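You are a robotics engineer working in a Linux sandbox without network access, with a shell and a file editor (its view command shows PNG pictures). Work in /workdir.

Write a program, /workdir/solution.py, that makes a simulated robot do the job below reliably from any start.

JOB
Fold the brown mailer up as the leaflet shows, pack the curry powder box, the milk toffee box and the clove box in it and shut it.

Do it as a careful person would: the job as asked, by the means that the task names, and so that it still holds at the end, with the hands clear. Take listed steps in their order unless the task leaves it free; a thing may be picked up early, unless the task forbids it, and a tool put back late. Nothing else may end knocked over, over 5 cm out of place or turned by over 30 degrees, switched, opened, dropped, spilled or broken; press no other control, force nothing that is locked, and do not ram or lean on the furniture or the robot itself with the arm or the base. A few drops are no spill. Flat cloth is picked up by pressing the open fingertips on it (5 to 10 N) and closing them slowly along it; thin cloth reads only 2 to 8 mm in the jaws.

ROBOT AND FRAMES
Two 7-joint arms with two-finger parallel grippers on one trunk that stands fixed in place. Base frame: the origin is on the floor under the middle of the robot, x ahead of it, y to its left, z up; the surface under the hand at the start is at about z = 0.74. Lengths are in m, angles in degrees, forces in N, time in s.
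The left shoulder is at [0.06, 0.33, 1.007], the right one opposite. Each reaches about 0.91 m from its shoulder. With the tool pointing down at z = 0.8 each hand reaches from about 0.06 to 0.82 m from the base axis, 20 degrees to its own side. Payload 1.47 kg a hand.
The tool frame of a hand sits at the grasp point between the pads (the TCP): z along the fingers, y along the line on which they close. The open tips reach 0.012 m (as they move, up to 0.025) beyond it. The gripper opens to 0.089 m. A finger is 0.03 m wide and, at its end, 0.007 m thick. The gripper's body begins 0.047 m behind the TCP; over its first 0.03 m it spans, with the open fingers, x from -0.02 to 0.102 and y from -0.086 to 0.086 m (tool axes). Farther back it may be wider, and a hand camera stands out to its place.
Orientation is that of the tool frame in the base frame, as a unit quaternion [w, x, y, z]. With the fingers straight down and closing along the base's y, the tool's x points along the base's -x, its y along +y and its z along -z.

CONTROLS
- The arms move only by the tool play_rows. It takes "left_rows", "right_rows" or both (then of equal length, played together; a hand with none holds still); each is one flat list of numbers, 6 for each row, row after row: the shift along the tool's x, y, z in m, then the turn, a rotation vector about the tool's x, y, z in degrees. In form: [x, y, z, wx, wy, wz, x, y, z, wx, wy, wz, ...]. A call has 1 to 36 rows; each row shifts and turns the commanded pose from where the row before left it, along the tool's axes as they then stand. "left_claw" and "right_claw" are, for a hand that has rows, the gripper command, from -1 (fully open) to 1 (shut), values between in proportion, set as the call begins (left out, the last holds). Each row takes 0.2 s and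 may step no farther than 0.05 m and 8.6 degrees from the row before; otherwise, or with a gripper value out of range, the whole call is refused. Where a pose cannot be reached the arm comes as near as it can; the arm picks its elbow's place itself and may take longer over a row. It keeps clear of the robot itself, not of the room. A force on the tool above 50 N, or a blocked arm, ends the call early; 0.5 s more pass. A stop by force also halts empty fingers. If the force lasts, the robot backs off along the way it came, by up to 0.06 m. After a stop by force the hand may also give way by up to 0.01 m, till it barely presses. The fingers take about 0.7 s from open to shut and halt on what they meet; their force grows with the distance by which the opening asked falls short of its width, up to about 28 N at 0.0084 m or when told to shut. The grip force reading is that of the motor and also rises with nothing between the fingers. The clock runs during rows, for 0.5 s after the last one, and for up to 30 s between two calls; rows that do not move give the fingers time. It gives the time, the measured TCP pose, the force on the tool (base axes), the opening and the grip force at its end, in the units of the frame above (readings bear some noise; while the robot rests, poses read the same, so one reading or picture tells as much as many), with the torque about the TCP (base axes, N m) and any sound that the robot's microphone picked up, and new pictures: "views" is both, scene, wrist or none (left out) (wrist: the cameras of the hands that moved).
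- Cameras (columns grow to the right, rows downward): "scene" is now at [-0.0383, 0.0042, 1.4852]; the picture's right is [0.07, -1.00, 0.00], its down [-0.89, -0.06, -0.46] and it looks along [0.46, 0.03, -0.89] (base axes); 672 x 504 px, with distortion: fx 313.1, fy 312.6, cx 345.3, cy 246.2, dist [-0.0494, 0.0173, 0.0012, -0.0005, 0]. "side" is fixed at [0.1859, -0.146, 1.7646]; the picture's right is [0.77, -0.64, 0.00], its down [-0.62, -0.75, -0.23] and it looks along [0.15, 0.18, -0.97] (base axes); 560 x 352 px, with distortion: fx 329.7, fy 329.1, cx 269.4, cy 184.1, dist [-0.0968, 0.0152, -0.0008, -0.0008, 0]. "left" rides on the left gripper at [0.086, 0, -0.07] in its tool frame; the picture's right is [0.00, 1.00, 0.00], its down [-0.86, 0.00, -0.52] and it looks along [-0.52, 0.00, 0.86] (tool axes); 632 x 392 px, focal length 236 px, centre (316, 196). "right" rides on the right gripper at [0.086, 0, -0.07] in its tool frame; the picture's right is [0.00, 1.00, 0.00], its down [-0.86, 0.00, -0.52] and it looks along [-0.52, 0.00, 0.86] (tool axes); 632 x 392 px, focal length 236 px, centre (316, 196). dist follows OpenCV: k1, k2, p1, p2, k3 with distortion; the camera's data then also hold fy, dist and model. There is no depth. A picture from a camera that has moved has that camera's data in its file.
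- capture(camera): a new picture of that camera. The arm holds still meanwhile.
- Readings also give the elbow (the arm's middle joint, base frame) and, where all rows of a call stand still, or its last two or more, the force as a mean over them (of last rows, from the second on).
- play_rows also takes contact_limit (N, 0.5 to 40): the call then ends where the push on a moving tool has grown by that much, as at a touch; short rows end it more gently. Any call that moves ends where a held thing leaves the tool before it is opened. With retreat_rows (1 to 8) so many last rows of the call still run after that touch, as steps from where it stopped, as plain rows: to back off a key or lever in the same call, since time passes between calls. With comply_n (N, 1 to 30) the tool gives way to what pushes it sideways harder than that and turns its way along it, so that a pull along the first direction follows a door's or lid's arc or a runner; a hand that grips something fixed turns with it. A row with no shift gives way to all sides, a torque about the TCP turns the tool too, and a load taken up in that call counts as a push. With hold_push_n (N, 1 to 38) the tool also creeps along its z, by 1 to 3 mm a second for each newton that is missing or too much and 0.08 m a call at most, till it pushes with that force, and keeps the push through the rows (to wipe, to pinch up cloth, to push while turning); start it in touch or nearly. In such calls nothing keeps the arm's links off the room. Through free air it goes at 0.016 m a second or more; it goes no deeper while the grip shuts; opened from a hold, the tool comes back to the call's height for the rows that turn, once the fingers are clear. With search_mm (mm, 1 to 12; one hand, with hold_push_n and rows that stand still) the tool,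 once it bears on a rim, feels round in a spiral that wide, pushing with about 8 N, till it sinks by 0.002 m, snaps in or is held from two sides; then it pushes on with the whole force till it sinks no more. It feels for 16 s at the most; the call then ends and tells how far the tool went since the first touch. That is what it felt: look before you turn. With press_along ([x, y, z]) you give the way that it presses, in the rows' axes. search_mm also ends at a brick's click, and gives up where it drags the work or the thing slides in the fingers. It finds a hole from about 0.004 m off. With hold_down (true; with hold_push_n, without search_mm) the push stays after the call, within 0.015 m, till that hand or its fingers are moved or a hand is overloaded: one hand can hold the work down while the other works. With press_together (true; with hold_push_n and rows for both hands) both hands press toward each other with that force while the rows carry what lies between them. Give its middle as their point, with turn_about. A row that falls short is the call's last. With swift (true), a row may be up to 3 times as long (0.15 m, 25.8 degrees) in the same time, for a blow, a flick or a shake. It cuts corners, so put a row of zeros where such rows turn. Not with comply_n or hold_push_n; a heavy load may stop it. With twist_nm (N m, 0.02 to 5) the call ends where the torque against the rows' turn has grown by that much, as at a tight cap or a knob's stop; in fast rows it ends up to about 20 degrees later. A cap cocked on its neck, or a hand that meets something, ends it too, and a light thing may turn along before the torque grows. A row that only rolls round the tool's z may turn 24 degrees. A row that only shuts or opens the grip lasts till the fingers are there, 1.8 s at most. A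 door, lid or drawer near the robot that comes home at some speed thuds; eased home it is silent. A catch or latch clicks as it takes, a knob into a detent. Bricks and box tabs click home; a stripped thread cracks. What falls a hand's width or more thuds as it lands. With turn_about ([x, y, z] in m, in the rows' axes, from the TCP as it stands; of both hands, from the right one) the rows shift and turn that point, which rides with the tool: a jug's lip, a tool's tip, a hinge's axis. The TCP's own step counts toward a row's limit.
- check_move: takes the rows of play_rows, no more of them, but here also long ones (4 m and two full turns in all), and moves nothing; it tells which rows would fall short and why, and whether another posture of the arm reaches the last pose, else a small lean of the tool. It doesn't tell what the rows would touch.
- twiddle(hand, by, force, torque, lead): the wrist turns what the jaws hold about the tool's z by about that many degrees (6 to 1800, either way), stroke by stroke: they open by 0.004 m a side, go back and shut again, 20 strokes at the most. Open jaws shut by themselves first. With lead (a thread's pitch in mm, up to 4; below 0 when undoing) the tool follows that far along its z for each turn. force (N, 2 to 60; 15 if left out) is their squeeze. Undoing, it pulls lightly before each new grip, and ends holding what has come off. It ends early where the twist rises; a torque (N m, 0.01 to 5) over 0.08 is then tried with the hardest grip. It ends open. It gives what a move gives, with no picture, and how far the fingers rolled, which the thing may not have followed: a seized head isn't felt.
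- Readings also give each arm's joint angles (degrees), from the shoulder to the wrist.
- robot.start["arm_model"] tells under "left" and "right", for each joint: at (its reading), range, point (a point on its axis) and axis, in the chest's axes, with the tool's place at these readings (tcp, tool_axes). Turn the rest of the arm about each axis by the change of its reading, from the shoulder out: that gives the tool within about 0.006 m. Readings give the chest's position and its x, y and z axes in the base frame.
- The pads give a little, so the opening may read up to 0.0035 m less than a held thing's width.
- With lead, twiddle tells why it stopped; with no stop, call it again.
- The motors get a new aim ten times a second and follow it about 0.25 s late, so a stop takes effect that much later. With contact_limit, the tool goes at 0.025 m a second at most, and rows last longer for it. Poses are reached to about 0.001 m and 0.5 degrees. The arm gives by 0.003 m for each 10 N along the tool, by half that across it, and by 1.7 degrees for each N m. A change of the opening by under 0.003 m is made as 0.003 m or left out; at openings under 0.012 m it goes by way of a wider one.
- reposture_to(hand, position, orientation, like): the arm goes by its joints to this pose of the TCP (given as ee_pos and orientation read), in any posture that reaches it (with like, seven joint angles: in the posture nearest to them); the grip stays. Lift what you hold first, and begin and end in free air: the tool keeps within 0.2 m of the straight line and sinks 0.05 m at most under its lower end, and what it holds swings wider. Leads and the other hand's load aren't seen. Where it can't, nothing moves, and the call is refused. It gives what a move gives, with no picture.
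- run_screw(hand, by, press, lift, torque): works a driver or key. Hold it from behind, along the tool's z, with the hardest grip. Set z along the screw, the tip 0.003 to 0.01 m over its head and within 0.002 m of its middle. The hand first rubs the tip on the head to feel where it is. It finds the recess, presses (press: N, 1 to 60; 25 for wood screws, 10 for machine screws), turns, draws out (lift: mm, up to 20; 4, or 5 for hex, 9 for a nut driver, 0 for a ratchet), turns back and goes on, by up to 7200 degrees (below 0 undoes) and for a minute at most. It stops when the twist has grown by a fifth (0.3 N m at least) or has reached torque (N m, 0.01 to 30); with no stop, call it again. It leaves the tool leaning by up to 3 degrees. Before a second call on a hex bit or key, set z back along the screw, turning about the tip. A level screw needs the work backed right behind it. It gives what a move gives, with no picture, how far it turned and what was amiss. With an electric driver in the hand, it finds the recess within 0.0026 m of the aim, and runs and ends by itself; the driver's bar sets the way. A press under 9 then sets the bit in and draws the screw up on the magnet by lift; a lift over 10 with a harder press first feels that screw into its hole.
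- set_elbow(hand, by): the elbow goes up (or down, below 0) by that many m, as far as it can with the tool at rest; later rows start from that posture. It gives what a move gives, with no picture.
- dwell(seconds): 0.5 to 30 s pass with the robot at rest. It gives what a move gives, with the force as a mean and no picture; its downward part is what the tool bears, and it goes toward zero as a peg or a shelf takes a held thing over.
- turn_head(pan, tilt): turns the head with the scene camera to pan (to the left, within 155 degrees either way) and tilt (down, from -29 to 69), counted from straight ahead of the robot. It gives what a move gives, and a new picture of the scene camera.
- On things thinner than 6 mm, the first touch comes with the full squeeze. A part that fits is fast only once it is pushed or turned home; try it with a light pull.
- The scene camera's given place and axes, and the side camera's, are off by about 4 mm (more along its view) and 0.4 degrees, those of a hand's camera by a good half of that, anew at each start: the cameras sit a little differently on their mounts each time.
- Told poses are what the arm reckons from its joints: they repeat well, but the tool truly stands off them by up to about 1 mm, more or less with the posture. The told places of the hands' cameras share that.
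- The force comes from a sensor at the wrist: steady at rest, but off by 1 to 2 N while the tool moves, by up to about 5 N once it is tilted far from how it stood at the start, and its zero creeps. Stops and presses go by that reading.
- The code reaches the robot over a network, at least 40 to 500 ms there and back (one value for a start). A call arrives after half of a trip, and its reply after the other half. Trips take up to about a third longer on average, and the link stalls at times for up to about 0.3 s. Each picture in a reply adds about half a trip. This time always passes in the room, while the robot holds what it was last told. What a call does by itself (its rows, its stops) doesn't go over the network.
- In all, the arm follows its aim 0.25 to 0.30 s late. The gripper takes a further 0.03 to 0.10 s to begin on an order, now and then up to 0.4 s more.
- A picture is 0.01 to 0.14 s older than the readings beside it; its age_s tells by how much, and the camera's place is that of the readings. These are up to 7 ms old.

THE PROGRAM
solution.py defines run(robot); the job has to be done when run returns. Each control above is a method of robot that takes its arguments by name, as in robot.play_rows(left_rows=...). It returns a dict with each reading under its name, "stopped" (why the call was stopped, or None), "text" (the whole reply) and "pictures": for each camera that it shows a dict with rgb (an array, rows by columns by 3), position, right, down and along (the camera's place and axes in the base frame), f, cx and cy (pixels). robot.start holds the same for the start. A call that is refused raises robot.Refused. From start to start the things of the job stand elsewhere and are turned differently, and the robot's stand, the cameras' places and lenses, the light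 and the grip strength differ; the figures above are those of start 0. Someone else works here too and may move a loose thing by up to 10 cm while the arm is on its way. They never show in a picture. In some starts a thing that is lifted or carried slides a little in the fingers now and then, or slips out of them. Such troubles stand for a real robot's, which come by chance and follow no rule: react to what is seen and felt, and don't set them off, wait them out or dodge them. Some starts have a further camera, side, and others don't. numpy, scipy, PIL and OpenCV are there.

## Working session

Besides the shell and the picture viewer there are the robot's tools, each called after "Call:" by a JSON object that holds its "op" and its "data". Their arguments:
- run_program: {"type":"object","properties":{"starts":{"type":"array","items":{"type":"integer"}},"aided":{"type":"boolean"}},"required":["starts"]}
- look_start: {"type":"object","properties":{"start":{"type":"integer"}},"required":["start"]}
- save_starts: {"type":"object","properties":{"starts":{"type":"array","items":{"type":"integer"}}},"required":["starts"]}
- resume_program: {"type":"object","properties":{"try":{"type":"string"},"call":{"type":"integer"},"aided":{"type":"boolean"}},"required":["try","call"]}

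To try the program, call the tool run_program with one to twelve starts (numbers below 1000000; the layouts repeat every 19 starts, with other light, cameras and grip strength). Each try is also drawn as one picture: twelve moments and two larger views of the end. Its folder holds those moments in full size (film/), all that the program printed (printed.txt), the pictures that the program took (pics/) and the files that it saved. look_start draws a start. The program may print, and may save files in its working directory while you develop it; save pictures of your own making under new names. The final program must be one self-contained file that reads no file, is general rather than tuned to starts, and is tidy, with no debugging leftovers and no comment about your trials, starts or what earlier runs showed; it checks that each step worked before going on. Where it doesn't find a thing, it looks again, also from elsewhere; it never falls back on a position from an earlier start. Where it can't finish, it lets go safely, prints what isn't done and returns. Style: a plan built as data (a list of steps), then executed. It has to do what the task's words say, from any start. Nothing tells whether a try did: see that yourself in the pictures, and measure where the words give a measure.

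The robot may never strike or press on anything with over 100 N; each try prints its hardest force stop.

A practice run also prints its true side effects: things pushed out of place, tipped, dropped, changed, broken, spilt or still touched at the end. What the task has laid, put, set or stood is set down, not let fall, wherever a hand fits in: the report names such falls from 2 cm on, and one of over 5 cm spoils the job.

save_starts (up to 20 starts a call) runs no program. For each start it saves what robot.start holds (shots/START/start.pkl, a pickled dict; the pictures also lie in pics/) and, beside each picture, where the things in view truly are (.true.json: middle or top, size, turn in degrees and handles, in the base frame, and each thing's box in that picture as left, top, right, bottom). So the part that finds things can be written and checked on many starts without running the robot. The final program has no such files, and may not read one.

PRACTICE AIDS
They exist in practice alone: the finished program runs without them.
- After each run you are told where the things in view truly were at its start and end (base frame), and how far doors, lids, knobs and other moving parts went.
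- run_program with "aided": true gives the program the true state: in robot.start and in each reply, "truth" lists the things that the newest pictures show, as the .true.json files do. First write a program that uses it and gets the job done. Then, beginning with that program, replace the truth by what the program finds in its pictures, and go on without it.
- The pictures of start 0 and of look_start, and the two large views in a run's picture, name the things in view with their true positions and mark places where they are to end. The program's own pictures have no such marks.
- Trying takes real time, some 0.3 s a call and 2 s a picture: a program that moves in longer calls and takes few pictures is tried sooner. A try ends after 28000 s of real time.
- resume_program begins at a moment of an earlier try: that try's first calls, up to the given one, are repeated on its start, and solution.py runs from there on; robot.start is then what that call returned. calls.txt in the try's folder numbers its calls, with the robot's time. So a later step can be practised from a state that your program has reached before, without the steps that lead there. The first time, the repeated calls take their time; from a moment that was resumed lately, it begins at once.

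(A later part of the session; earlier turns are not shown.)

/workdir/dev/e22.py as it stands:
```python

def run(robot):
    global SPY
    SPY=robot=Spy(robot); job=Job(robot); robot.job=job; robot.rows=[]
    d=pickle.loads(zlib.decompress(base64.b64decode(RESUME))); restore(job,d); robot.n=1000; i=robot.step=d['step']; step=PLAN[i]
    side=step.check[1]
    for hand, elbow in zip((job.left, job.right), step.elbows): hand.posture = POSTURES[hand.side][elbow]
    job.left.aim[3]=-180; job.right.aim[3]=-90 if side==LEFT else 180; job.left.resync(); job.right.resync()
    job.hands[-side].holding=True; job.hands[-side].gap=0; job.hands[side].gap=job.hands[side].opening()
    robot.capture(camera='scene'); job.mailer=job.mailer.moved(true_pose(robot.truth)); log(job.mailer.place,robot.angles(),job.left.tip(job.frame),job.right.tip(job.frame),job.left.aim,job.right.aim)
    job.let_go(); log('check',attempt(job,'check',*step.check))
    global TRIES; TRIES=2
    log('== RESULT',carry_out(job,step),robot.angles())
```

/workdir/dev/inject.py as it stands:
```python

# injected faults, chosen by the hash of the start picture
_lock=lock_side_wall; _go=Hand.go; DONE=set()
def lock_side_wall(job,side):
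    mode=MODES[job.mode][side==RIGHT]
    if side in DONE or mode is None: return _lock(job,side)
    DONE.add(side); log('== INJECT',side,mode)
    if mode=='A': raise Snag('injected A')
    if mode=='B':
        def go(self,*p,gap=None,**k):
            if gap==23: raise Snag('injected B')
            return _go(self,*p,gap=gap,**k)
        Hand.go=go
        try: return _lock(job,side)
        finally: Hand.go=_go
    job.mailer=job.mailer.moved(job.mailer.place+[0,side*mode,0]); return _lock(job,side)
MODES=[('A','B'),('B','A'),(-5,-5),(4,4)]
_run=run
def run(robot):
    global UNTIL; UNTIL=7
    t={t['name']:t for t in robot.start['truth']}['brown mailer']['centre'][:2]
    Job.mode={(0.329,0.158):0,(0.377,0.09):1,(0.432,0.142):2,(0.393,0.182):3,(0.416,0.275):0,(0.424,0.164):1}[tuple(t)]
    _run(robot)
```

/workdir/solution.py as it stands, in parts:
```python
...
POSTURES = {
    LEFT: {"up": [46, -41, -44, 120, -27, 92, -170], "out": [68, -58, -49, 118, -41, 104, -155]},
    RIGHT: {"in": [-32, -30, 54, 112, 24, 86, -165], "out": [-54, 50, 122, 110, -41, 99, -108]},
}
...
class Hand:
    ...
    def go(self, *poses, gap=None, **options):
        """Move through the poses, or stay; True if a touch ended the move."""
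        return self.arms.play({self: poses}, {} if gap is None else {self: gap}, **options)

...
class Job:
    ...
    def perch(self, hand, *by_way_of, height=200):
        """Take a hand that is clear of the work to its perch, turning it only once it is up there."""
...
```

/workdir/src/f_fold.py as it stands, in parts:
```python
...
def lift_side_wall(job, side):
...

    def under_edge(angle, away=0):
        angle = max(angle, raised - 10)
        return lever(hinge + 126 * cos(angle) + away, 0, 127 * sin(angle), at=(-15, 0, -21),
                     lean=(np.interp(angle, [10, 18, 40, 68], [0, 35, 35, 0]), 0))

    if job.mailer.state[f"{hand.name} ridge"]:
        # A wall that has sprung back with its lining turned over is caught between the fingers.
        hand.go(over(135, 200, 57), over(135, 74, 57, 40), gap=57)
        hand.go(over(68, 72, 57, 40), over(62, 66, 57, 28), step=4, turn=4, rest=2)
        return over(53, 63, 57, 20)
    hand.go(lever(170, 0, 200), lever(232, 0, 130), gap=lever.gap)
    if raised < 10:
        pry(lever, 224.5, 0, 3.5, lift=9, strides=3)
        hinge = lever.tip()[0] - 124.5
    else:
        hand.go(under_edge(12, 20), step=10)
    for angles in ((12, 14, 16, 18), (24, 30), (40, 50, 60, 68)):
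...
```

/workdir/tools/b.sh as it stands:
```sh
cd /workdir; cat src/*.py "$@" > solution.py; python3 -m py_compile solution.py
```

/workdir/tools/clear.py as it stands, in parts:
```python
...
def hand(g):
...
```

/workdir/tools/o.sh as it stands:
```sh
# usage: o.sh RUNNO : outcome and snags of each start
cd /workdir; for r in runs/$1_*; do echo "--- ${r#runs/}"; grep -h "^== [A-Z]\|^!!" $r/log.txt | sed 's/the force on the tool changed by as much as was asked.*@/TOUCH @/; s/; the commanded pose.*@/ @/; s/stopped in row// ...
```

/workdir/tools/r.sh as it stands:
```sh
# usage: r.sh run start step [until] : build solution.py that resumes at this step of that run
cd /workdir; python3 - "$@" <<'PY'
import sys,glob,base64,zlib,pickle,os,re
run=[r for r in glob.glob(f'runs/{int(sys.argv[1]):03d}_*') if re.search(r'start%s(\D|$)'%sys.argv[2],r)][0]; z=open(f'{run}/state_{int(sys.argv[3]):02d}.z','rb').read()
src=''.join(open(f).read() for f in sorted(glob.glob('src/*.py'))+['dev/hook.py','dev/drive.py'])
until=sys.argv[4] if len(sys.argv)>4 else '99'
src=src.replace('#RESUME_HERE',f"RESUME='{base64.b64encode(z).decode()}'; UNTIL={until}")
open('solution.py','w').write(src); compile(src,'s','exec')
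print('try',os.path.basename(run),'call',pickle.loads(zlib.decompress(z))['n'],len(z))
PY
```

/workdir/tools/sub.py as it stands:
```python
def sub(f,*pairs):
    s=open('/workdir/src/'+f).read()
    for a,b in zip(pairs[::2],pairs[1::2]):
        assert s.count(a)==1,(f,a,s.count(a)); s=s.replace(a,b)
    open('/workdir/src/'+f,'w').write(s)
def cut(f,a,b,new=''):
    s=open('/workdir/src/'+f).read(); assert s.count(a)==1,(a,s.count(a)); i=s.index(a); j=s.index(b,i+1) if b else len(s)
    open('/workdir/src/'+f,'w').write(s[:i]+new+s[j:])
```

```bash
cd /workdir && cut -c1-170 runs/088_start203/log.txt | grep -v "perch\|>>\|ELBOW\|swing" | sed -n 9,70p; sh tools/r.sh 085 204 6 && cat dev/e22.py >> solution.py
```

```text
   GAUGE {'left wall': 50, 'left ridge': 50, 'left lining': 55} lBE=81 lFE=82 lI=32 lO=51 lTop=58 rBE=77 rFE=80
check False
   PLACE [383.7 161.   -3.7] -> None crowding [0.] [0.] depth [137.9]
1032 hold_front_wall r[-60. -38.9 81.5] F[0.6 0.5 -0.2] g33.9  
1033 hold_front_wall r[-56. -38.5 9.7] F[0.7 0.4 0. ]  
1034 grasp r[-56.6 -39. 7.8] F[0. 0.2 0.9] g2.9  
1035 hold_front_wall r[-54.4 -36.4 7.6] F[-3.6 -3.5 20.5]  
1037 lift_side_wall l[-1.8 157.1 55.7] F[0.6 -1.1 0.8] g57.3 (23)  
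1038 lift_side_wall l[-1.6 87.7 53.5] F[0.6 -1.4 4.8] (22)  
1039 let_go_of_wall r[-58.3 -40.4 7.4] F[1.2 1.9 10.3]  
1040 let_go_of_wall r[-58.3 -40.3 7.3] F[0.4 0.4 0.1] g30.1  
1041 let_go_of_wall r[-60.6 -42. 102.1] F[0.6 0.1 0.3]  
1042 fold_left_wall r[164.9 -54.3 201.4] F[0.5 0.7 -0.1] g0.0  
1043 fold_left_wall r[47.8 -54.5 199.9] F[0.4 0.2 -0. ]  
1044 fold_left_wall l[-1.4 80.7 53.1] F[0.1 -0.6 1.8]  
1045 fold_left_wall r[110.5 -54.5 199.7] F[0.1 0.5 0.1]  
1046 fold_left_wall r[-59. -69.6 130.1] F[0.5 0.4 0.1]  
1047 hold_front_wall r[-58.9 -40.5 81.5] F[0.7 0.2 0.5] g33.9  
1048 hold_front_wall r[-55.5 -39.3 8.6] F[0.9 0.1 0.4]  
1049 grasp r[-55. -40.3 7.8] F[-0.4 0.2 2.2] g2.9  
1050 hold_front_wall r[-54.4 -39.2 7.4] F[-4.7 -6.5 20.8]  
1051 lock_side_wall l[-2. 77.9 55.4] F[-1.3 -1.3 4. ] g57.6 (23)  
1052 lock_side_wall l[-1.1 74. 48.7] F[-0.7 -1.7 5.1] g50.6 (22)  
1053 lock_side_wall l[-1.9 77.3 35.6] F[0.4 -1. 0.8] g46.4 (22)  
1054 lock_side_wall l[-1.6 79.6 25.2] F[0.5 -0.9 0.6] g41.6 (22)  
1055 lock_side_wall l[-1.1 82.3 17.3] F[0. -1. 0.3] g35.8 (22)  
1056 lock_side_wall l[-1.5 84.8 15.2] F[-0.6 -1.2 0.4] g30.1 (22)  
1057 lock_side_wall l[-1.7 85.4 15.5] F[0.3 -5. -0. ] g25.3 (21)  
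1058 lock_side_wall l[-1.6 88.5 16.9] F[0.8 -4.1 1.8] g19.2 (22)  
1059 lock_side_wall l[-1.5 92.8 17.2] F[1.4 -3.3 1.4] g10.2 (21)  
1060 lock_side_wall l[-1.4 93.3 17.2] F[1.5 -2.4 -0.8] g9.6 (21)  
1061 lock_side_wall l[-1.7 94.3 17.4] F[0.2 -0.5 -0.4] g24.3 (21)  
1062 lock_side_wall l[-2.3 91.7 85.6] F[-0.3 -0.1 -0.2] (24)  
1063 lock_side_wall l[-1.9 90.7 80.2] F[-0.1 -0. -0.4] g0.0 (22)  
1064 lock_side_wall l[-1.9 90.7 67.1] F[0. -0.2 -0.1] (21) TOUCH click, click
1065 lock_side_wall l[-1.7 89.9 66.1] F[-2.7 -0.1 11.5] (21)  
1066 lock_side_wall l[-1.9 91.8 131.4] F[0.1 0.4 0. ] (21)  
1069 let_go_of_wall r[-52.9 -36.9 7.1] F[2. 1.7 9.8]  
1070 let_go_of_wall r[-52.8 -37.1 6.7] F[0.6 0.4 0.8] g30.1  
1071 let_go_of_wall r[-55.8 -37.7 100.8] F[0.1 0.4 0. ]  
   GAUGE {'left wall': 90, 'left ridge': 90, 'left lining': 90} lBE=90 lI=95 lO=90 lTop=85 rBE=77 rFE=80
== RESULT True lBE=90 lI=95 lO=90 lTop=85 rBE=77 rFE=80
try 085_start204 call 412 2880
```

Call:
{"op": "resume_program", "data": {"try": "085_start204", "call": 465, "aided": true}}

```text
start 204: the program ran to its end; ended at 1194 s after 86 calls; force stops 0; side effects: none; picture: runs/089_start204/film.png
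truly, at the start (base frame, m): brown mailer middle [0.416, 0.275, 0.741], turned -85.0 degrees; curry powder box middle [0.339, -0.041, 0.75], turned 134.0 degrees; brown mailer inside top [0.42, 0.275, 0.743], turned -85.0 degrees; milk toffee box middle [0.583, 0.002, 0.749], turned 22.0 degrees; clove box middle [0.463, -0.034, 0.749], turned -103.0 degrees; press spindle middle [0.545, 0.555, 0.789], turned 0.0 degrees; spindle holder middle [0.545, 0.555, 0.766], turned -90.0 degrees; brown mailer left back ear middle [0.492, 0.399, 0.741], turned to 0.0 degrees (shut 90.0, open 0.0); brown mailer left wall top middle [0.403, 0.435, 0.741], turned to 0.0 degrees (shut 90.0, open 0.0); brown mailer left inner wall middle [0.401, 0.468, 0.741], turned to 0.0 degrees (shut 90.0, open 0.0); brown mailer left outer wall middle [0.406, 0.401, 0.741], turned to -0.0 degrees (shut 90.0, open 0.0); brown mailer right inner wall middle [0.431, 0.082, 0.741], turned to 0.0 degrees (shut 90.0, open 0.0); brown mailer left lid wing middle [0.58, 0.395, 0.741], turned to 0.0 degrees (shut 90.0, open 0.0); wing nut middle [0.425, 0.565, 0.752], turned -70.0 degrees; brown mailer right wall top middle [0.429, 0.115, 0.741], turned to 0.0 degrees (shut 90.0, open 0.0); brown mailer back wall middle [0.503, 0.282, 0.741], turned to -0.0 degrees (shut 90.0, open 0.0)
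truly, at the end (base frame, m): brown mailer middle [0.399, 0.247, 0.741], turned -90.0 degrees; curry powder box middle [0.339, -0.041, 0.75], turned 134.0 degrees; brown mailer inside top [0.403, 0.247, 0.743], turned -90.0 degrees; milk toffee box middle [0.583, 0.002, 0.749], turned 22.0 degrees; clove box middle [0.463, -0.034, 0.749], turned -103.0 degrees; brown mailer left lid wing middle [0.459, 0.354, 0.858], turned to 0.0 degrees (shut 90.0, open 0.0); brown mailer right lid wing middle [0.459, 0.14, 0.858], turned to 0.0 degrees (shut 90.0, open 0.0); brown mailer right inner wall middle [0.399, 0.136, 0.814], turned to 31.1 degrees (shut 90.0, open 0.0); brown mailer tuck flap middle [0.46, 0.247, 0.939], turned to 0.8 degrees (shut 90.0, open 0.0); brown mailer left wall top middle [0.399, 0.339, 0.803], turned to 86.1 degrees (shut 90.0, open 0.0); brown mailer right wall top middle [0.399, 0.112, 0.791], turned to 57.7 degrees (shut 90.0, open 0.0); brown mailer left outer wall middle [0.399, 0.343, 0.772], turned to 89.5 degrees (shut 90.0, open 0.0); brown mailer lid middle [0.459, 0.247, 0.857], turned to 0.8 degrees (shut 90.0, open 0.0); brown mailer right front ear middle [0.367, 0.152, 0.771], turned to 85.6 degrees (shut 90.0, open 0.0); brown mailer left inner wall middle [0.399, 0.335, 0.773], turned to 93.2 degrees (shut 90.0, open 0.0); brown mailer left front ear middle [0.367, 0.339, 0.771], turned to 89.5 degrees (shut 90.0, open 0.0)
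truly, parts that move: brown mailer left back ear turns from 90 (shut) to 0 (open) degrees: 0 at the start, -21.3 to 134.5 on the way, 89.5 at the end; brown mailer left wall top turns from 90 (shut) to 0 (open) degrees: 0 at the start, 0 to 99 on the way, 86.1 at the end; brown mailer left inner wall turns from 90 (shut) to 0 (open) degrees: 0 at the start, 0 to 110.9 on the way, 93.2 at the end; brown mailer left outer wall turns from 90 (shut) to 0 (open) degrees: -0 at the start, -0 to 90.4 on the way, 89.5 at the end; brown mailer right inner wall turns from 90 (shut) to 0 (open) degrees: 0 at the start, 0 to 60.1 on the way, 31.1 at the end; brown mailer left lid wing turns from 90 (shut) to 0 (open) degrees: 0 at the start, 0 to 0 on the way, 0 at the end; brown mailer right wall top turns from 90 (shut) to 0 (open) degrees: 0 at the start, -1 to 98.4 on the way, 57.7 at the end; brown mailer back wall turns from 90 (shut) to 0 (open) degrees: -0 at the start, -0 to 145.8 on the way, 87.9 at the end
```

```bash
cd /workdir && cut -c1-190 runs/089_start204/log.txt | grep -v "perch\|ELBOW\|swing" | sed -n 1,75p
```

```text
[400.9 245.3   0. ] F=89 lBE=90 lFE=90 lI=96 lO=90 lTop=84 rBE=89 rFE=89 rI=60 rO=89 rTop=98 [-3.2 92.7  9.5] [ -3.8 -84.3  15.3] [ 392.8  338.   774.3 -180.   -11.    -0. ] [393.5 160.8 780
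1002 let_go (19) r[-3.8 -84.4 15.2] F[0. 1.5 1.4] g30.0  
1003 let_go (18) r[-13.5 -85.4 83.6] F[0. 0.2 0.3]  
1004 let_go (21) r[-13.7 -84.4 270.3] F[0.6 0.4 -0.3]  
1009 let_go l[-4.4 92.6 9. ] F[2.1 -0.7 7.5]  
1010 let_go l[-4.4 92.3 9. ] F[-0.3 -0.8 0.4] g25.2  
1011 let_go l[-19. 92.2 74.4] F[-0.5 -0.8 0.2]  
1012 let_go l[-18.1 92.3 270.4] F[-0.3 -0.7 0.4]  
   >> 1014 l [400.6 245.8   0.1] err [1.6 0.8 0.1] sup 0.97 [0.3 0.4 0.3] lFE=90 lI=94 lO=90 lTop=85 rFE=86 rI=31 rTop=58
   >> 1017 l [400.6 245.6   0.1] err [1.6 0.6 0.1] sup 0.93 [0.3 0.3 0.2] lBE=90 lFE=90 lI=94 lO=90 lTop=85 rI=31 rTop=58
   GAUGE {'right wall': 50, 'right ridge': 50, 'right lining': 55} lFE=90 lI=94 lO=90 lTop=85 rFE=86 rI=31 rTop=58
check False
   >> 1021 r [398.7 247.4  -0.1] err [-0.3  2.4 -0.1] sup 0.95 [0.2 1.5 0.1] lFE=90 lI=94 lO=90 lTop=85 rFE=86 rI=31 rTop=58
   PLACE [398.7 247.4  -0.1] -> None crowding [0.] [18.] depth [139.]
   >> 1022 l [400.6 245.9   0.2] err [1.6 0.9 0.2] sup 0.97 [0.2 0.3 0.2] lFE=90 lI=94 lO=90 lTop=85 rFE=86 rI=31 rTop=58
1023 grip_side_wall l[-4.2 91.3 78.7] F[-0.6 -0.8 0.3] g30.0  
1024 grip_side_wall l[-4.1 91.3 9.9] F[-0.5 -0.9 0.3]  
1025 grasp l[-4.1 91.4 9.7] F[-0.5 -0.8 0.3] g9.3  
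1026 fold_right_wall l[-3.7 91.3 9.6] F[-5.9 1.3 19.1]  
   >> 1027 r [399.2 246.8  -0.1] err [-0.5  2.  -0. ] sup 0.84 [0.2 1.5 0.1] B=88 F=89 lBE=90 lFE=90 lI=95 lO=90 lTop=86 rI=31
1028 lift_side_wall (21) r[-2. -159.5 100.6] F[1.5 -0.6 0.3] g57.3 ERR[0 1 48 0 0 13] J[-106 -10 158 133 52 17 -175]  
!! fold and lock the right wall: the right hand did not get where it was sent @ 1028 fold_right_wall:1319 lift_side_wall:1234 go:468 play:616
1029 let_go (20) r[-1.7 -159.5 100.6] F[1.4 -0.7 0.4] g57.3  
1030 let_go (20) r[-11.3 -192.3 161.6] F[1.6 -0.1 0.2]  
1031 let_go (19) r[-11. -192.3 270.2] F[1.2 -0.4 0.5]  
1036 let_go l[-2.6 90.8 9.5] F[-1.1 -0.6 10.2]  
1037 let_go l[-2.8 91.1 9.5] F[-0.6 -0.8 0.4] g25.2  
1038 let_go l[-15.2 90.9 75.9] F[-0.5 -0.7 0.3]  
1039 let_go l[-14.6 90.7 270.6] F[-0.5 -0.8 0.3]  
   >> 1041 l [400.7 245.8   0.1] err [1.7 0.8 0.1] sup 0.96 [0.3 0.4 0.3] lFE=90 lI=94 lO=90 lTop=85 rFE=86 rI=31 rTop=58
   >> 1044 l [401.4 245.5   0.2] err [2.4 0.5 0.2] sup 0.94 [0.2 0.4 0.2] lBE=90 lFE=90 lI=94 lO=90 lTop=85 rI=31 rTop=58
   GAUGE {'right wall': 50, 'right ridge': 50, 'right lining': 55} lFE=90 lI=94 lO=90 lTop=85 rFE=86 rI=31 rTop=58
   >> 1048 r [398.8 247.1  -0.2] err [-0.2  2.1 -0.2] sup 0.96 [0.2 1.4 0.1] lFE=90 lI=94 lO=90 lTop=85 rFE=86 rI=31 rTop=58
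   PLACE [398.8 247.1  -0.2] -> [398.8 247.1   0. ] crowding [0.] [18.] depth [139.1]
1049 stand_aside r[0.6 -268.8 318.4] F[-0.6 0.6 -0.1]  
   >> 1050 l [401.3 246.   -0.1] err [1.8 0.9 0. ] sup 0.96 [0.2 0.4 0.2] B=88 F=89 lBE=90 lFE=90 lI=94 lO=90 lTop=85
1051 grip_side_wall l[-10.8 91.8 78.5] F[-0.8 -0.8 0.2] g30.0  
1052 grip_side_wall l[-11.1 91.2 29.2] F[-0.4 -0.9 0.4]  
1053 grasp l[-11.2 91.3 29. ] F[-0.5 -0.8 0.4] g9.6  
1054 make_room l[-13.7 93.1 29. ] F[-0.5 -0.6 0.3]  
1055 make_room l[-11.2 92. 29.3] F[-0.6 -0.7 0.3] g32.4  
1056 make_room l[-10.9 91.5 139.9] F[-0.5 -0.7 0.1]  
   >> 1058 l [399.2 246.9   0.3] err [1.9 0.9 0.2] sup 0.97 [0.2 0.3 0.2] B=88 F=89 lBE=90 lFE=90 lI=94 lO=90 lTop=86
   >> 1059 l [399.2 247.    0.3] err [1.9 1.  0.2] sup 0.98 [0.2 0.3 0.2] B=88 F=89 lBE=90 lFE=90 lI=94 lO=90 lTop=86
1060 grip_side_wall l[-4.4 92.1 78.2] F[-0.6 -0.8 0.2] g30.0  
1061 grip_side_wall l[-4.1 92.8 9.8] F[-0.6 -0.9 0.3]  
1062 grasp l[-4.3 92.5 9.5] F[-0.6 -0.9 0.3] g9.3  
1063 fold_right_wall l[-3.8 92.4 9.4] F[-5.9 1. 18.9]  
   >> 1066 r [397.4 248.6   0.1] err [-0.8  1.6  0.1] sup 0.84 [0.2 1.5 0.1] B=88 F=89 lBE=90 lFE=90 lI=94 lO=90 lTop=86 rI=31
1067 lift_side_wall (21) r[-2. -157.8 99.8] F[1.2 -0.6 0.6] g57.3 ERR[0 3 47 0 0 13] J[-110 -10 162 133 52 16 -175]  
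!! fold and lock the right wall: the right hand did not get where it was sent @ 1067 fold_right_wall:1319 lift_side_wall:1234 go:468 play:616
1068 let_go (20) r[-1.8 -157.8 99.7] F[1.1 -0.6 0.6] g57.3  
1069 let_go (21) r[-11.5 -190. 160.9] F[1.3 -0.9 0.5]  
1070 let_go (18) r[-10.4 -189.9 269.8] F[1.2 -1.2 0.6]  
1075 let_go l[-1.4 90.5 9.2] F[-0. -1.8 5.8]  
1076 let_go l[-1.5 90.5 9.2] F[-0.6 -0.9 0.2] g25.2  
1077 let_go l[-15.4 90.5 74.9] F[-0.6 -0.8 -0.1]  
1078 let_go l[-14.9 90.7 269.9] F[-0.6 -0.8 0. ]  
   >> 1080 l [400.1 247.    0.2] err [1.1 0.  0.2] sup 0.96 [0.3 0.4 0.3] lFE=90 lI=93 lO=90 lTop=86 rFE=86 rI=31 rTop=58
   >> 1083 l [400.4 246.8   0.1] err [ 1.4 -0.2  0.1] sup 0.96 [0.2 0.4 0.2] lBE=90 lFE=90 lI=93 lO=90 lTop=86 rI=31 rTop=58
   GAUGE {'right wall': 50, 'right ridge': 50, 'right lining': 55} lFE=90 lI=93 lO=90 lTop=86 rFE=86 rI=31 rTop=58
== RESULT False lFE=90 lI=93 lO=90 lTop=86 rFE=86 rI=31 rTop=58
```

```bash
cd /workdir && python3 - <<'PY'
exec(open('tools/sub.py').read())
sub('f_fold.py',
'''        hand.go(over(135, 200, 57), over(135, 74, 57, 40), gap=57)
''','''        hand.posture = POSTURES[side]["out"]
        job.perch(hand)
        hand.go(over(135, 200, 57), over(135, 74, 57, 40), gap=57)
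''')
PY
sh tools/r.sh 085 204 6 && cat dev/e22.py >> solution.py
```

```text
try 085_start204 call 412 2880
```

Call:
{"op": "resume_program", "data": {"try": "085_start204", "call": 465, "aided": true}}

```text
start 204: the program ran to its end; ended at 1154 s after 59 calls; force stops 0; side effects: none; picture: runs/090_start204/film.png
truly, at the start (base frame, m): brown mailer middle [0.416, 0.275, 0.741], turned -85.0 degrees; curry powder box middle [0.339, -0.041, 0.75], turned 134.0 degrees; brown mailer inside top [0.42, 0.275, 0.743], turned -85.0 degrees; milk toffee box middle [0.583, 0.002, 0.749], turned 22.0 degrees; clove box middle [0.463, -0.034, 0.749], turned -103.0 degrees; press spindle middle [0.545, 0.555, 0.789], turned 0.0 degrees; spindle holder middle [0.545, 0.555, 0.766], turned -90.0 degrees; brown mailer left back ear middle [0.492, 0.399, 0.741], turned to 0.0 degrees (shut 90.0, open 0.0); brown mailer left wall top middle [0.403, 0.435, 0.741], turned to 0.0 degrees (shut 90.0, open 0.0); brown mailer left inner wall middle [0.401, 0.468, 0.741], turned to 0.0 degrees (shut 90.0, open 0.0); brown mailer left outer wall middle [0.406, 0.401, 0.741], turned to -0.0 degrees (shut 90.0, open 0.0); brown mailer right inner wall middle [0.431, 0.082, 0.741], turned to 0.0 degrees (shut 90.0, open 0.0); brown mailer left lid wing middle [0.58, 0.395, 0.741], turned to 0.0 degrees (shut 90.0, open 0.0); wing nut middle [0.425, 0.565, 0.752], turned -70.0 degrees; brown mailer right wall top middle [0.429, 0.115, 0.741], turned to 0.0 degrees (shut 90.0, open 0.0); brown mailer back wall middle [0.503, 0.282, 0.741], turned to -0.0 degrees (shut 90.0, open 0.0)
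truly, at the end (base frame, m): brown mailer middle [0.4, 0.245, 0.741], turned -90.0 degrees; curry powder box middle [0.339, -0.041, 0.75], turned 134.0 degrees; brown mailer inside top [0.404, 0.245, 0.743], turned -90.0 degrees; milk toffee box middle [0.583, 0.002, 0.749], turned 22.0 degrees; clove box middle [0.463, -0.034, 0.749], turned -103.0 degrees; brown mailer right lid wing middle [0.457, 0.138, 0.858], turned to 0.0 degrees (shut 90.0, open 0.0); brown mailer left lid wing middle [0.458, 0.352, 0.858], turned to 0.0 degrees (shut 90.0, open 0.0); brown mailer tuck flap middle [0.458, 0.245, 0.939], turned to 0.8 degrees (shut 90.0, open 0.0); brown mailer right wall top middle [0.399, 0.152, 0.803], turned to 85.8 degrees (shut 90.0, open 0.0); brown mailer left wall top middle [0.4, 0.338, 0.803], turned to 86.0 degrees (shut 90.0, open 0.0); brown mailer lid middle [0.458, 0.245, 0.857], turned to 0.7 degrees (shut 90.0, open 0.0); brown mailer right outer wall middle [0.399, 0.149, 0.772], turned to 89.5 degrees (shut 90.0, open 0.0); brown mailer right inner wall middle [0.399, 0.156, 0.773], turned to 93.5 degrees (shut 90.0, open 0.0); brown mailer left outer wall middle [0.4, 0.341, 0.772], turned to 89.5 degrees (shut 90.0, open 0.0); brown mailer left inner wall middle [0.4, 0.334, 0.773], turned to 93.3 degrees (shut 90.0, open 0.0); brown mailer front wall middle [0.343, 0.245, 0.772], turned to 89.1 degrees (shut 90.0, open 0.0)
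truly, parts that move: brown mailer left back ear turns from 90 (shut) to 0 (open) degrees: 0 at the start, 0 to 89.6 on the way, 89.5 at the end; brown mailer left wall top turns from 90 (shut) to 0 (open) degrees: 0 at the start, 0 to 86.3 on the way, 86 at the end; brown mailer left inner wall turns from 90 (shut) to 0 (open) degrees: 0 at the start, 0 to 96.2 on the way, 93.3 at the end; brown mailer left outer wall turns from 90 (shut) to 0 (open) degrees: -0 at the start, -0 to 90.1 on the way, 89.5 at the end; brown mailer right inner wall turns from 90 (shut) to 0 (open) degrees: 0 at the start, 0 to 108.4 on the way, 93.5 at the end; brown mailer left lid wing turns from 90 (shut) to 0 (open) degrees: 0 at the start, 0 to 0 on the way, 0 at the end; brown mailer right wall top turns from 90 (shut) to 0 (open) degrees: 0 at the start, 0 to 98.8 on the way, 85.8 at the end; brown mailer back wall turns from 90 (shut) to 0 (open) degrees: -0 at the start, -0 to 88.9 on the way, 88.9 at the end
```

```bash
cd /workdir && sh tools/b.sh dev/hook.py dev/drive.py dev/inject.py && echo ok
```

```text
ok
```

Call:
{"op": "run_program", "data": {"starts": [203,204,205,209], "aided": true}}

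```text
start 203: the program ran to its end; ended at 1313 s after 571 calls; force stops 0; side effects: none; picture: runs/091_start203/film.png
truly, at the start (base frame, m): brown mailer middle [0.424, 0.164, 0.741], turned -80.0 degrees; curry powder box middle [0.578, -0.008, 0.75], turned 5.0 degrees; brown mailer inside top [0.428, 0.165, 0.743], turned -80.0 degrees; milk toffee box middle [0.361, -0.134, 0.749], turned 53.0 degrees; clove box middle [0.615, -0.179, 0.749], turned 134.0 degrees; brown mailer back wall middle [0.51, 0.179, 0.741], turned to -0.0 degrees (shut 90.0, open 0.0); brown mailer left outer wall middle [0.402, 0.288, 0.741], turned to -0.0 degrees (shut 90.0, open 0.0); brown mailer left back ear middle [0.488, 0.295, 0.741], turned to 0.0 degrees (shut 90.0, open 0.0); brown mailer front wall middle [0.339, 0.148, 0.741], turned to 0.0 degrees (shut 90.0, open 0.0); brown mailer left wall top middle [0.396, 0.322, 0.741], turned to 0.0 degrees (shut 90.0, open 0.0); brown mailer left front ear middle [0.319, 0.264, 0.741], turned to -0.0 degrees (shut 90.0, open 0.0); brown mailer lid middle [0.594, 0.195, 0.741], turned to -0.0 degrees (shut 90.0, open 0.0); brown mailer right inner wall middle [0.459, -0.027, 0.741], turned to 0.0 degrees (shut 90.0, open 0.0); brown mailer left lid wing middle [0.575, 0.3, 0.741], turned to 0.0 degrees (shut 90.0, open 0.0); brown mailer left inner wall middle [0.39, 0.354, 0.741], turned to 0.0 degrees (shut 90.0, open 0.0); brown mailer right back ear middle [0.53, 0.064, 0.741], turned to 0.0 degrees (shut 90.0, open 0.0)
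truly, at the end (base frame, m): brown mailer middle [0.377, 0.225, 0.741], turned -94.0 degrees; curry powder box middle [0.578, -0.008, 0.75], turned 5.0 degrees; brown mailer inside top [0.381, 0.225, 0.743], turned -94.0 degrees; milk toffee box middle [0.361, -0.134, 0.749], turned 53.0 degrees; clove box middle [0.615, -0.179, 0.749], turned 134.0 degrees; brown mailer left lid wing middle [0.441, 0.328, 0.858], turned to 0.0 degrees (shut 90.0, open 0.0); brown mailer right lid wing middle [0.428, 0.114, 0.858], turned to 0.0 degrees (shut 90.0, open 0.0); brown mailer tuck flap middle [0.435, 0.221, 0.939], turned to 0.7 degrees (shut 90.0, open 0.0); brown mailer right wall top middle [0.371, 0.132, 0.803], turned to 86.0 degrees (shut 90.0, open 0.0); brown mailer left wall top middle [0.383, 0.317, 0.803], turned to 90.3 degrees (shut 90.0, open 0.0); brown mailer lid middle [0.435, 0.221, 0.857], turned to 0.4 degrees (shut 90.0, open 0.0); brown mailer left outer wall middle [0.383, 0.321, 0.772], turned to 89.5 degrees (shut 90.0, open 0.0); brown mailer right outer wall middle [0.371, 0.129, 0.772], turned to 89.5 degrees (shut 90.0, open 0.0); brown mailer right inner wall middle [0.371, 0.136, 0.773], turned to 93.3 degrees (shut 90.0, open 0.0); brown mailer right front ear middle [0.339, 0.134, 0.771], turned to 89.5 degrees (shut 90.0, open 0.0); brown mailer left front ear middle [0.351, 0.319, 0.771], turned to 89.5 degrees (shut 90.0, open 0.0)
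truly, parts that move: brown mailer back wall turns from 90 (shut) to 0 (open) degrees: -0 at the start, -0.1 to 145.8 on the way, 89 at the end; brown mailer left outer wall turns from 90 (shut) to 0 (open) degrees: -0 at the start, -0 to 90.4 on the way, 89.5 at the end; brown mailer left back ear turns from 90 (shut) to 0 (open) degrees: 0 at the start, -21.4 to 133.6 on the way, 89.5 at the end; brown mailer front wall turns from 90 (shut) to 0 (open) degrees: 0 at the start, 0 to 142.3 on the way, 89.1 at the end; brown mailer left wall top turns from 90 (shut) to 0 (open) degrees: 0 at the start, 0 to 98.9 on the way, 90.3 at the end; brown mailer left front ear turns from 90 (shut) to 0 (open) degrees: -0 at the start, -16.4 to 137.2 on the way, 89.5 at the end; brown mailer lid turns from 90 (shut) to 0 (open) degrees: -0 at the start, -0.1 to 14.4 on the way, 0.4 at the end; brown mailer right inner wall turns from 90 (shut) to 0 (open) degrees: 0 at the start, -1.1 to 98.9 on the way, 93.3 at the end

start 204: the program ran to its end; ended at 1157 s after 527 calls; force stops 0; side effects: none; picture: runs/091_start204/film.png
truly, at the start (base frame, m): brown mailer middle [0.416, 0.275, 0.741], turned -85.0 degrees; curry powder box middle [0.339, -0.041, 0.75], turned 134.0 degrees; brown mailer inside top [0.42, 0.275, 0.743], turned -85.0 degrees; milk toffee box middle [0.583, 0.002, 0.749], turned 22.0 degrees; clove box middle [0.463, -0.034, 0.749], turned -103.0 degrees; press spindle middle [0.545, 0.555, 0.789], turned 0.0 degrees; spindle holder middle [0.545, 0.555, 0.766], turned -90.0 degrees; brown mailer left back ear middle [0.492, 0.399, 0.741], turned to 0.0 degrees (shut 90.0, open 0.0); brown mailer left wall top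 middle [0.403, 0.435, 0.741], turned to 0.0 degrees (shut 90.0, open 0.0); brown mailer left inner wall middle [0.401, 0.468, 0.741], turned to 0.0 degrees (shut 90.0, open 0.0); brown mailer left outer wall middle [0.406, 0.401, 0.741], turned to -0.0 degrees (shut 90.0, open 0.0); brown mailer right inner wall middle [0.431, 0.082, 0.741], turned to 0.0 degrees (shut 90.0, open 0.0); brown mailer left lid wing middle [0.58, 0.395, 0.741], turned to 0.0 degrees (shut 90.0, open 0.0); wing nut middle [0.425, 0.565, 0.752], turned -70.0 degrees; brown mailer right wall top middle [0.429, 0.115, 0.741], turned to 0.0 degrees (shut 90.0, open 0.0); brown mailer back wall middle [0.503, 0.282, 0.741], turned to -0.0 degrees (shut 90.0, open 0.0)
truly, at the end (base frame, m): brown mailer middle [0.419, 0.249, 0.741], turned -94.0 degrees; curry powder box middle [0.339, -0.041, 0.75], turned 134.0 degrees; brown mailer inside top [0.423, 0.248, 0.743], turned -94.0 degrees; milk toffee box middle [0.583, 0.002, 0.749], turned 22.0 degrees; clove box middle [0.463, -0.034, 0.749], turned -103.0 degrees; brown mailer right lid wing middle [0.47, 0.138, 0.858], turned to 0.0 degrees (shut 90.0, open 0.0); brown mailer left lid wing middle [0.485, 0.351, 0.858], turned to 0.0 degrees (shut 90.0, open 0.0); brown mailer tuck flap middle [0.477, 0.245, 0.939], turned to 1.0 degrees (shut 90.0, open 0.0); brown mailer left wall top middle [0.426, 0.341, 0.803], turned to 85.0 degrees (shut 90.0, open 0.0); brown mailer right wall top middle [0.413, 0.156, 0.803], turned to 82.8 degrees (shut 90.0, open 0.0); brown mailer lid middle [0.477, 0.245, 0.857], turned to 0.8 degrees (shut 90.0, open 0.0); brown mailer left outer wall middle [0.426, 0.345, 0.772], turned to 89.6 degrees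 (shut 90.0, open 0.0); brown mailer right outer wall middle [0.413, 0.153, 0.772], turned to 89.6 degrees (shut 90.0, open 0.0); brown mailer right inner wall middle [0.413, 0.16, 0.773], turned to 96.4 degrees (shut 90.0, open 0.0); brown mailer left inner wall middle [0.426, 0.337, 0.773], turned to 94.3 degrees (shut 90.0, open 0.0); brown mailer left front ear middle [0.394, 0.343, 0.771], turned to 89.5 degrees (shut 90.0, open 0.0)
truly, parts that move: brown mailer left back ear turns from 90 (shut) to 0 (open) degrees: 0 at the start, -21.2 to 133.1 on the way, 89.5 at the end; brown mailer left wall top turns from 90 (shut) to 0 (open) degrees: 0 at the start, 0 to 98 on the way, 85 at the end; brown mailer left inner wall turns from 90 (shut) to 0 (open) degrees: 0 at the start, 0 to 109.8 on the way, 94.3 at the end; brown mailer left outer wall turns from 90 (shut) to 0 (open) degrees: -0 at the start, -0 to 90.4 on the way, 89.6 at the end; brown mailer right inner wall turns from 90 (shut) to 0 (open) degrees: 0 at the start, 0 to 109.6 on the way, 96.4 at the end; brown mailer left lid wing turns from 90 (shut) to 0 (open) degrees: 0 at the start, 0 to 0 on the way, 0 at the end; brown mailer right wall top turns from 90 (shut) to 0 (open) degrees: 0 at the start, -1 to 98.9 on the way, 82.8 at the end; brown mailer back wall turns from 90 (shut) to 0 (open) degrees: -0 at the start, -0.1 to 145.7 on the way, 88.9 at the end

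start 205: the program ran to its end; ended at 1353 s after 644 calls; force stops 0; side effects: none; picture: runs/091_start205/film.png
truly, at the start (base frame, m): brown mailer middle [0.377, 0.09, 0.741], turned -70.0 degrees; curry powder box middle [0.277, -0.199, 0.75], turned -104.0 degrees; brown mailer inside top [0.381, 0.092, 0.743], turned -70.0 degrees; milk toffee box middle [0.361, -0.233, 0.749], turned -93.0 degrees; clove box middle [0.497, -0.236, 0.749], turned 50.0 degrees; cup lid middle [0.485, -0.422, 0.746], turned 90.0 degrees; brown mailer right inner wall middle [0.442, -0.092, 0.741], turned to 0.0 degrees (shut 90.0, open 0.0); cup lid middle [0.567, -0.4, 0.746], turned 90.0 degrees; brown mailer right wall top middle [0.431, -0.061, 0.741], turned to 0.0 degrees (shut 90.0, open 0.0); brown mailer right outer wall middle [0.419, -0.029, 0.741], turned to -0.0 degrees (shut 90.0, open 0.0); brown mailer back wall middle [0.459, 0.12, 0.741], turned to -0.0 degrees (shut 90.0, open 0.0); brown mailer front wall middle [0.295, 0.061, 0.741], turned to 0.0 degrees (shut 90.0, open 0.0); cup lid middle [0.481, -0.504, 0.746], turned 90.0 degrees; brown mailer right front ear middle [0.336, -0.049, 0.741], turned to -0.0 degrees (shut 90.0, open 0.0); brown mailer left outer wall middle [0.335, 0.21, 0.741], turned to -0.0 degrees (shut 90.0, open 0.0); brown mailer left back ear middle [0.419, 0.23, 0.741], turned to 0.0 degrees (shut 90.0, open 0.0)
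truly, at the end (base frame, m): brown mailer middle [0.378, 0.219, 0.741], turned -90.0 degrees; curry powder box middle [0.277, -0.199, 0.75], turned -104.0 degrees; brown mailer inside top [0.382, 0.219, 0.743], turned -90.0 degrees; milk toffee box middle [0.361, -0.233, 0.749], turned -93.0 degrees; clove box middle [0.497, -0.236, 0.749], turned 50.0 degrees; brown mailer right lid wing middle [0.438, 0.112, 0.858], turned to 0.0 degrees (shut 90.0, open 0.0); brown mailer left lid wing middle [0.437, 0.326, 0.858], turned to -0.1 degrees (shut 90.0, open 0.0); brown mailer right inner wall middle [0.379, 0.089, 0.825], turned to 1.2 degrees (shut 90.0, open 0.0); brown mailer tuck flap middle [0.439, 0.219, 0.939], turned to 0.7 degrees (shut 90.0, open 0.0); brown mailer left wall top middle [0.377, 0.312, 0.803], turned to 86.8 degrees (shut 90.0, open 0.0); brown mailer right wall top middle [0.379, 0.085, 0.792], turned to 45.1 degrees (shut 90.0, open 0.0); brown mailer lid middle [0.438, 0.219, 0.857], turned to 0.5 degrees (shut 90.0, open 0.0); brown mailer left outer wall middle [0.377, 0.315, 0.772], turned to 89.5 degrees (shut 90.0, open 0.0); brown mailer right front ear middle [0.346, 0.124, 0.771], turned to 85.5 degrees (shut 90.0, open 0.0); brown mailer left inner wall middle [0.377, 0.308, 0.773], turned to 92.5 degrees (shut 90.0, open 0.0); brown mailer left front ear middle [0.345, 0.311, 0.771], turned to 89.5 degrees (shut 90.0, open 0.0)
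truly, parts that move: brown mailer right inner wall turns from 90 (shut) to 0 (open) degrees: 0 at the start, -1.8 to 9.9 on the way, 1.2 at the end; brown mailer right wall top turns from 90 (shut) to 0 (open) degrees: 0 at the start, -1.1 to 84.7 on the way, 45.1 at the end; brown mailer right outer wall turns from 90 (shut) to 0 (open) degrees: -0 at the start, -2.4 to 90.4 on the way, 80.4 at the end; brown mailer back wall turns from 90 (shut) to 0 (open) degrees: -0 at the start, -0 to 145.8 on the way, 88.1 at the end; brown mailer front wall turns from 90 (shut) to 0 (open) degrees: 0 at the start, 0 to 144.6 on the way, 88.7 at the end; brown mailer right front ear turns from 90 (shut) to 0 (open) degrees: -0 at the start, -22.7 to 137.4 on the way, 85.5 at the end; brown mailer left outer wall turns from 90 (shut) to 0 (open) degrees: -0 at the start, -0 to 90.4 on the way, 89.5 at the end; brown mailer left back ear turns from 90 (shut) to 0 (open) degrees: 0 at the start, -21.1 to 135.3 on the way, 89.5 at the end

start 209: the program ran to its end; ended at 1140 s after 491 calls; force stops 0; side effects: none; picture: runs/091_start209/film.png
truly, at the start (base frame, m): brown mailer middle [0.329, 0.158, 0.741], turned -57.0 degrees; curry powder box middle [0.385, -0.202, 0.75], turned 142.0 degrees; brown mailer inside top [0.332, 0.16, 0.743], turned -57.0 degrees; milk toffee box middle [0.482, -0.196, 0.749], turned 102.0 degrees; clove box middle [0.242, -0.149, 0.749], turned -91.0 degrees; cup lid middle [0.567, -0.35, 0.746], turned 90.0 degrees; brown mailer back wall middle [0.402, 0.205, 0.741], turned to -0.0 degrees (shut 90.0, open 0.0); cup lid middle [0.485, -0.372, 0.746], turned 90.0 degrees; brown mailer right back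 ear middle [0.465, 0.106, 0.741], turned to 0.0 degrees (shut 90.0, open 0.0); brown mailer lid middle [0.473, 0.252, 0.741], turned to -0.0 degrees (shut 90.0, open 0.0); brown mailer right lid wing middle [0.532, 0.162, 0.741], turned to 0.0 degrees (shut 90.0, open 0.0); cup lid middle [0.481, -0.454, 0.746], turned 90.0 degrees; brown mailer right outer wall middle [0.398, 0.052, 0.741], turned to -0.0 degrees (shut 90.0, open 0.0); brown mailer left back ear middle [0.337, 0.303, 0.741], turned to 0.0 degrees (shut 90.0, open 0.0); brown mailer right wall top middle [0.416, 0.023, 0.741], turned to 0.0 degrees (shut 90.0, open 0.0); brown mailer left lid wing middle [0.416, 0.342, 0.741], turned to 0.0 degrees (shut 90.0, open 0.0)
truly, at the end (base frame, m): brown mailer middle [0.397, 0.152, 0.741], turned -91.0 degrees; curry powder box middle [0.385, -0.202, 0.75], turned 142.0 degrees; brown mailer inside top [0.401, 0.152, 0.743], turned -91.0 degrees; milk toffee box middle [0.482, -0.196, 0.749], turned 102.0 degrees; clove box middle [0.242, -0.149, 0.749], turned -91.0 degrees; brown mailer right lid wing middle [0.454, 0.044, 0.858], turned to 0.1 degrees (shut 90.0, open 0.0); brown mailer left lid wing middle [0.457, 0.258, 0.858], turned to -0.1 degrees (shut 90.0, open 0.0); brown mailer tuck flap middle [0.456, 0.151, 0.939], turned to 0.8 degrees (shut 90.0, open 0.0); brown mailer right wall top middle [0.396, 0.059, 0.803], turned to 86.6 degrees (shut 90.0, open 0.0); brown mailer left wall top middle [0.398, 0.245, 0.803], turned to 85.4 degrees (shut 90.0, open 0.0); brown mailer lid middle [0.455, 0.151, 0.857], turned to 0.6 degrees (shut 90.0, open 0.0); brown mailer right outer wall middle [0.396, 0.056, 0.772], turned to 89.5 degrees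 (shut 90.0, open 0.0); brown mailer right inner wall middle [0.396, 0.063, 0.773], turned to 92.7 degrees (shut 90.0, open 0.0); brown mailer right front ear middle [0.364, 0.06, 0.771], turned to 89.5 degrees (shut 90.0, open 0.0); brown mailer left outer wall middle [0.398, 0.248, 0.772], turned to 89.5 degrees (shut 90.0, open 0.0); brown mailer left front ear middle [0.366, 0.245, 0.771], turned to 89.5 degrees (shut 90.0, open 0.0)
truly, parts that move: brown mailer back wall turns from 90 (shut) to 0 (open) degrees: -0 at the start, -0.1 to 146.5 on the way, 88.9 at the end; brown mailer right back ear turns from 90 (shut) to 0 (open) degrees: 0 at the start, -23.1 to 135.5 on the way, 90 at the end; brown mailer lid turns from 90 (shut) to 0 (open) degrees: -0 at the start, -0.1 to 14.1 on the way, 0.6 at the end; brown mailer right lid wing turns from 90 (shut) to 0 (open) degrees: 0 at the start, 0 to 0.1 on the way, 0.1 at the end; brown mailer right outer wall turns from 90 (shut) to 0 (open) degrees: -0 at the start, -3 to 90.4 on the way, 89.5 at the end; brown mailer left back ear turns from 90 (shut) to 0 (open) degrees: 0 at the start, -23.1 to 133.4 on the way, 89.5 at the end; brown mailer right wall top turns from 90 (shut) to 0 (open) degrees: 0 at the start, -1.1 to 98.8 on the way, 86.6 at the end; brown mailer left lid wing turns from 90 (shut) to 0 (open) degrees: 0 at the start, -0.1 to 0 on the way, -0.1 at the end
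```

```bash
cd /workdir && sh tools/o.sh 091 | head -50; grep -h GAUGE runs/091_*/log.txt | grep ridge | cut -c1-170 | head -24
```

```text
--- 091_start203
== INJECT 1 B
!! fold and lock the left wall: injected B @ 297 fold_left_wall:1307 lock_side_wall:1870 lock_side_wall:1277 go:1867
== INJECT -1 A
!! fold and lock the right wall: injected A @ 422 fold_right_wall:1322 lock_side_wall:1864
!! fold and lock the right wall: the right hand did not get where it was sent @ 459 fold_right_wall:1322 lock_side_wall:1862 lock_side_wall:
!! fold and lock the right wall: the right hand did not get where it was sent @ 504 fold_right_wall:1322 lock_side_wall:1862 lock_side_wall:
== END
--- 091_start204
== INJECT 1 A
!! fold and lock the left wall: injected A @ 312 fold_left_wall:1307 lock_side_wall:1864
== INJECT -1 B
!! fold and lock the right wall: injected B @ 458 fold_right_wall:1322 lock_side_wall:1870 lock_side_wall:1277 go:1867
== END
--- 091_start205
== INJECT 1 B
!! fold and lock the left wall: injected B @ 322 fold_left_wall:1307 lock_side_wall:1870 lock_side_wall:1277 go:1867
== INJECT -1 A
!! fold and lock the right wall: injected A @ 458 fold_right_wall:1322 lock_side_wall:1864
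!! fold and lock the right wall: the right hand did not get where it was sent @ 495 fold_right_wall:1322 lock_side_wall:1862 lock_side_wall:
!! fold and lock the right wall: the right hand did not get where it was sent @ 538 fold_right_wall:1322 lock_side_wall:1862 lock_side_wall:
!! fold and lock the right wall: the right hand did not get where it was sent @ 585 fold_right_wall:1322 lock_side_wall:1862 lock_side_wall:
!! fold and lock the right wall: the right hand did not get where it was sent @ 627 fold_right_wall:1322 lock_side_wall:1862 lock_side_wall:
== GAVE UP
--- 091_start209
== INJECT 1 A
!! fold and lock the left wall: injected A @ 304 fold_left_wall:1307 lock_side_wall:1864
== INJECT -1 B
!! fold and lock the right wall: injected B @ 435 fold_right_wall:1322 lock_side_wall:1870 lock_side_wall:1277 go:1867
== END
   GAUGE {'left wall': 50, 'left ridge': 50, 'left lining': 55} lBE=81 lFE=82 lI=30 lO=51 lTop=58 rBE=77 rFE=81
   GAUGE {'left wall': 90, 'left ridge': 90, 'left lining': 90} lBE=90 lFE=90 lI=94 lO=90 lTop=85 rBE=77 rFE=81
   GAUGE {'right wall': 40, 'right ridge': 50, 'right lining': 12} lFE=90 lI=92 lO=90 lTop=87 rFE=86 rI=1 rTop=46
   GAUGE {'right wall': 40, 'right ridge': 50, 'right lining': 12} lFE=90 lI=91 lO=90 lTop=88 rFE=86 rTop=46
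   GAUGE {'right wall': 45, 'right ridge': 50, 'right lining': 12} lFE=90 lI=90 lO=90 lTop=89 rFE=86 rI=1 rTop=46
   GAUGE {'right wall': 90, 'right ridge': 90, 'right lining': 90} lFE=90 lO=90 lTop=90 rFE=90 rI=93 rO=90 rTop=86
   GAUGE {'left wall': 50, 'left ridge': 50, 'left lining': 12} lBE=80 lFE=81 lI=8 lO=50 lTop=52 Lid=1 rBE=78 rFE=81 T=1
   GAUGE {'left wall': 90, 'left ridge': 90, 'left lining': 90} lBE=90 lFE=90 lI=98 lO=90 lTop=81 rBE=78 rFE=81 T=1
   GAUGE {'right wall': 55, 'right ridge': 50, 'right lining': 55} lFE=90 lI=96 lO=90 lTop=84 rFE=86 rI=32 rTop=58
   GAUGE {'right wall': 90, 'right ridge': 90, 'right lining': 90} lFE=90 lI=94 lO=90 lTop=85 rI=96 rO=90 rTop=83
   GAUGE {'left wall': 55, 'left ridge': 50, 'left lining': 55} lBE=81 lFE=83 lI=30 lO=51 lTop=58 rBE=79 rFE=80
   GAUGE {'left wall': 90, 'left ridge': 90, 'left lining': 90} lBE=90 lFE=90 lI=98 lO=90 lTop=81 rBE=79 rFE=80
   GAUGE {'right wall': 40, 'right ridge': 50, 'right lining': 12} lFE=90 lI=96 lO=90 lTop=83 rFE=85 rI=1 rTop=45
   GAUGE {'right wall': 45, 'right ridge': 50, 'right lining': 12} lFE=90 lI=95 lO=90 lTop=84 rFE=86 rI=1 rTop=45
   GAUGE {'right wall': 40, 'right ridge': 50, 'right lining': 12} lFE=90 lI=94 lO=90 lTop=85 rFE=85 rI=1 rTop=45
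   GAUGE {'right wall': 40, 'right ridge': 50, 'right lining': 12} lFE=90 lI=93 lO=90 lTop=86 rFE=85 rTop=45
   GAUGE {'right wall': 45, 'right ridge': 50, 'right lining': 12} lFE=90 lI=92 lO=90 lTop=87 rFE=86 rI=1 rTop=45
   GAUGE {'left wall': 50, 'left ridge': 50, 'left lining': 12} lBE=82 lFE=83 lI=8 lO=50 lTop=51 Lid=1 rBE=79 rFE=81
   GAUGE {'left wall': 90, 'left ridge': 90, 'left lining': 90} lBE=90 lFE=90 lI=97 lO=90 lTop=82 rBE=79 rFE=81
   GAUGE {'right wall': 55, 'right ridge': 50, 'right lining': 55} lI=95 lO=90 lTop=85 rFE=86 rI=29 rO=51 rTop=58
   GAUGE {'right wall': 90, 'right ridge': 90, 'right lining': 90} lFE=90 lO=90 lTop=85 rFE=90 rI=93 rO=90 rTop=87
```

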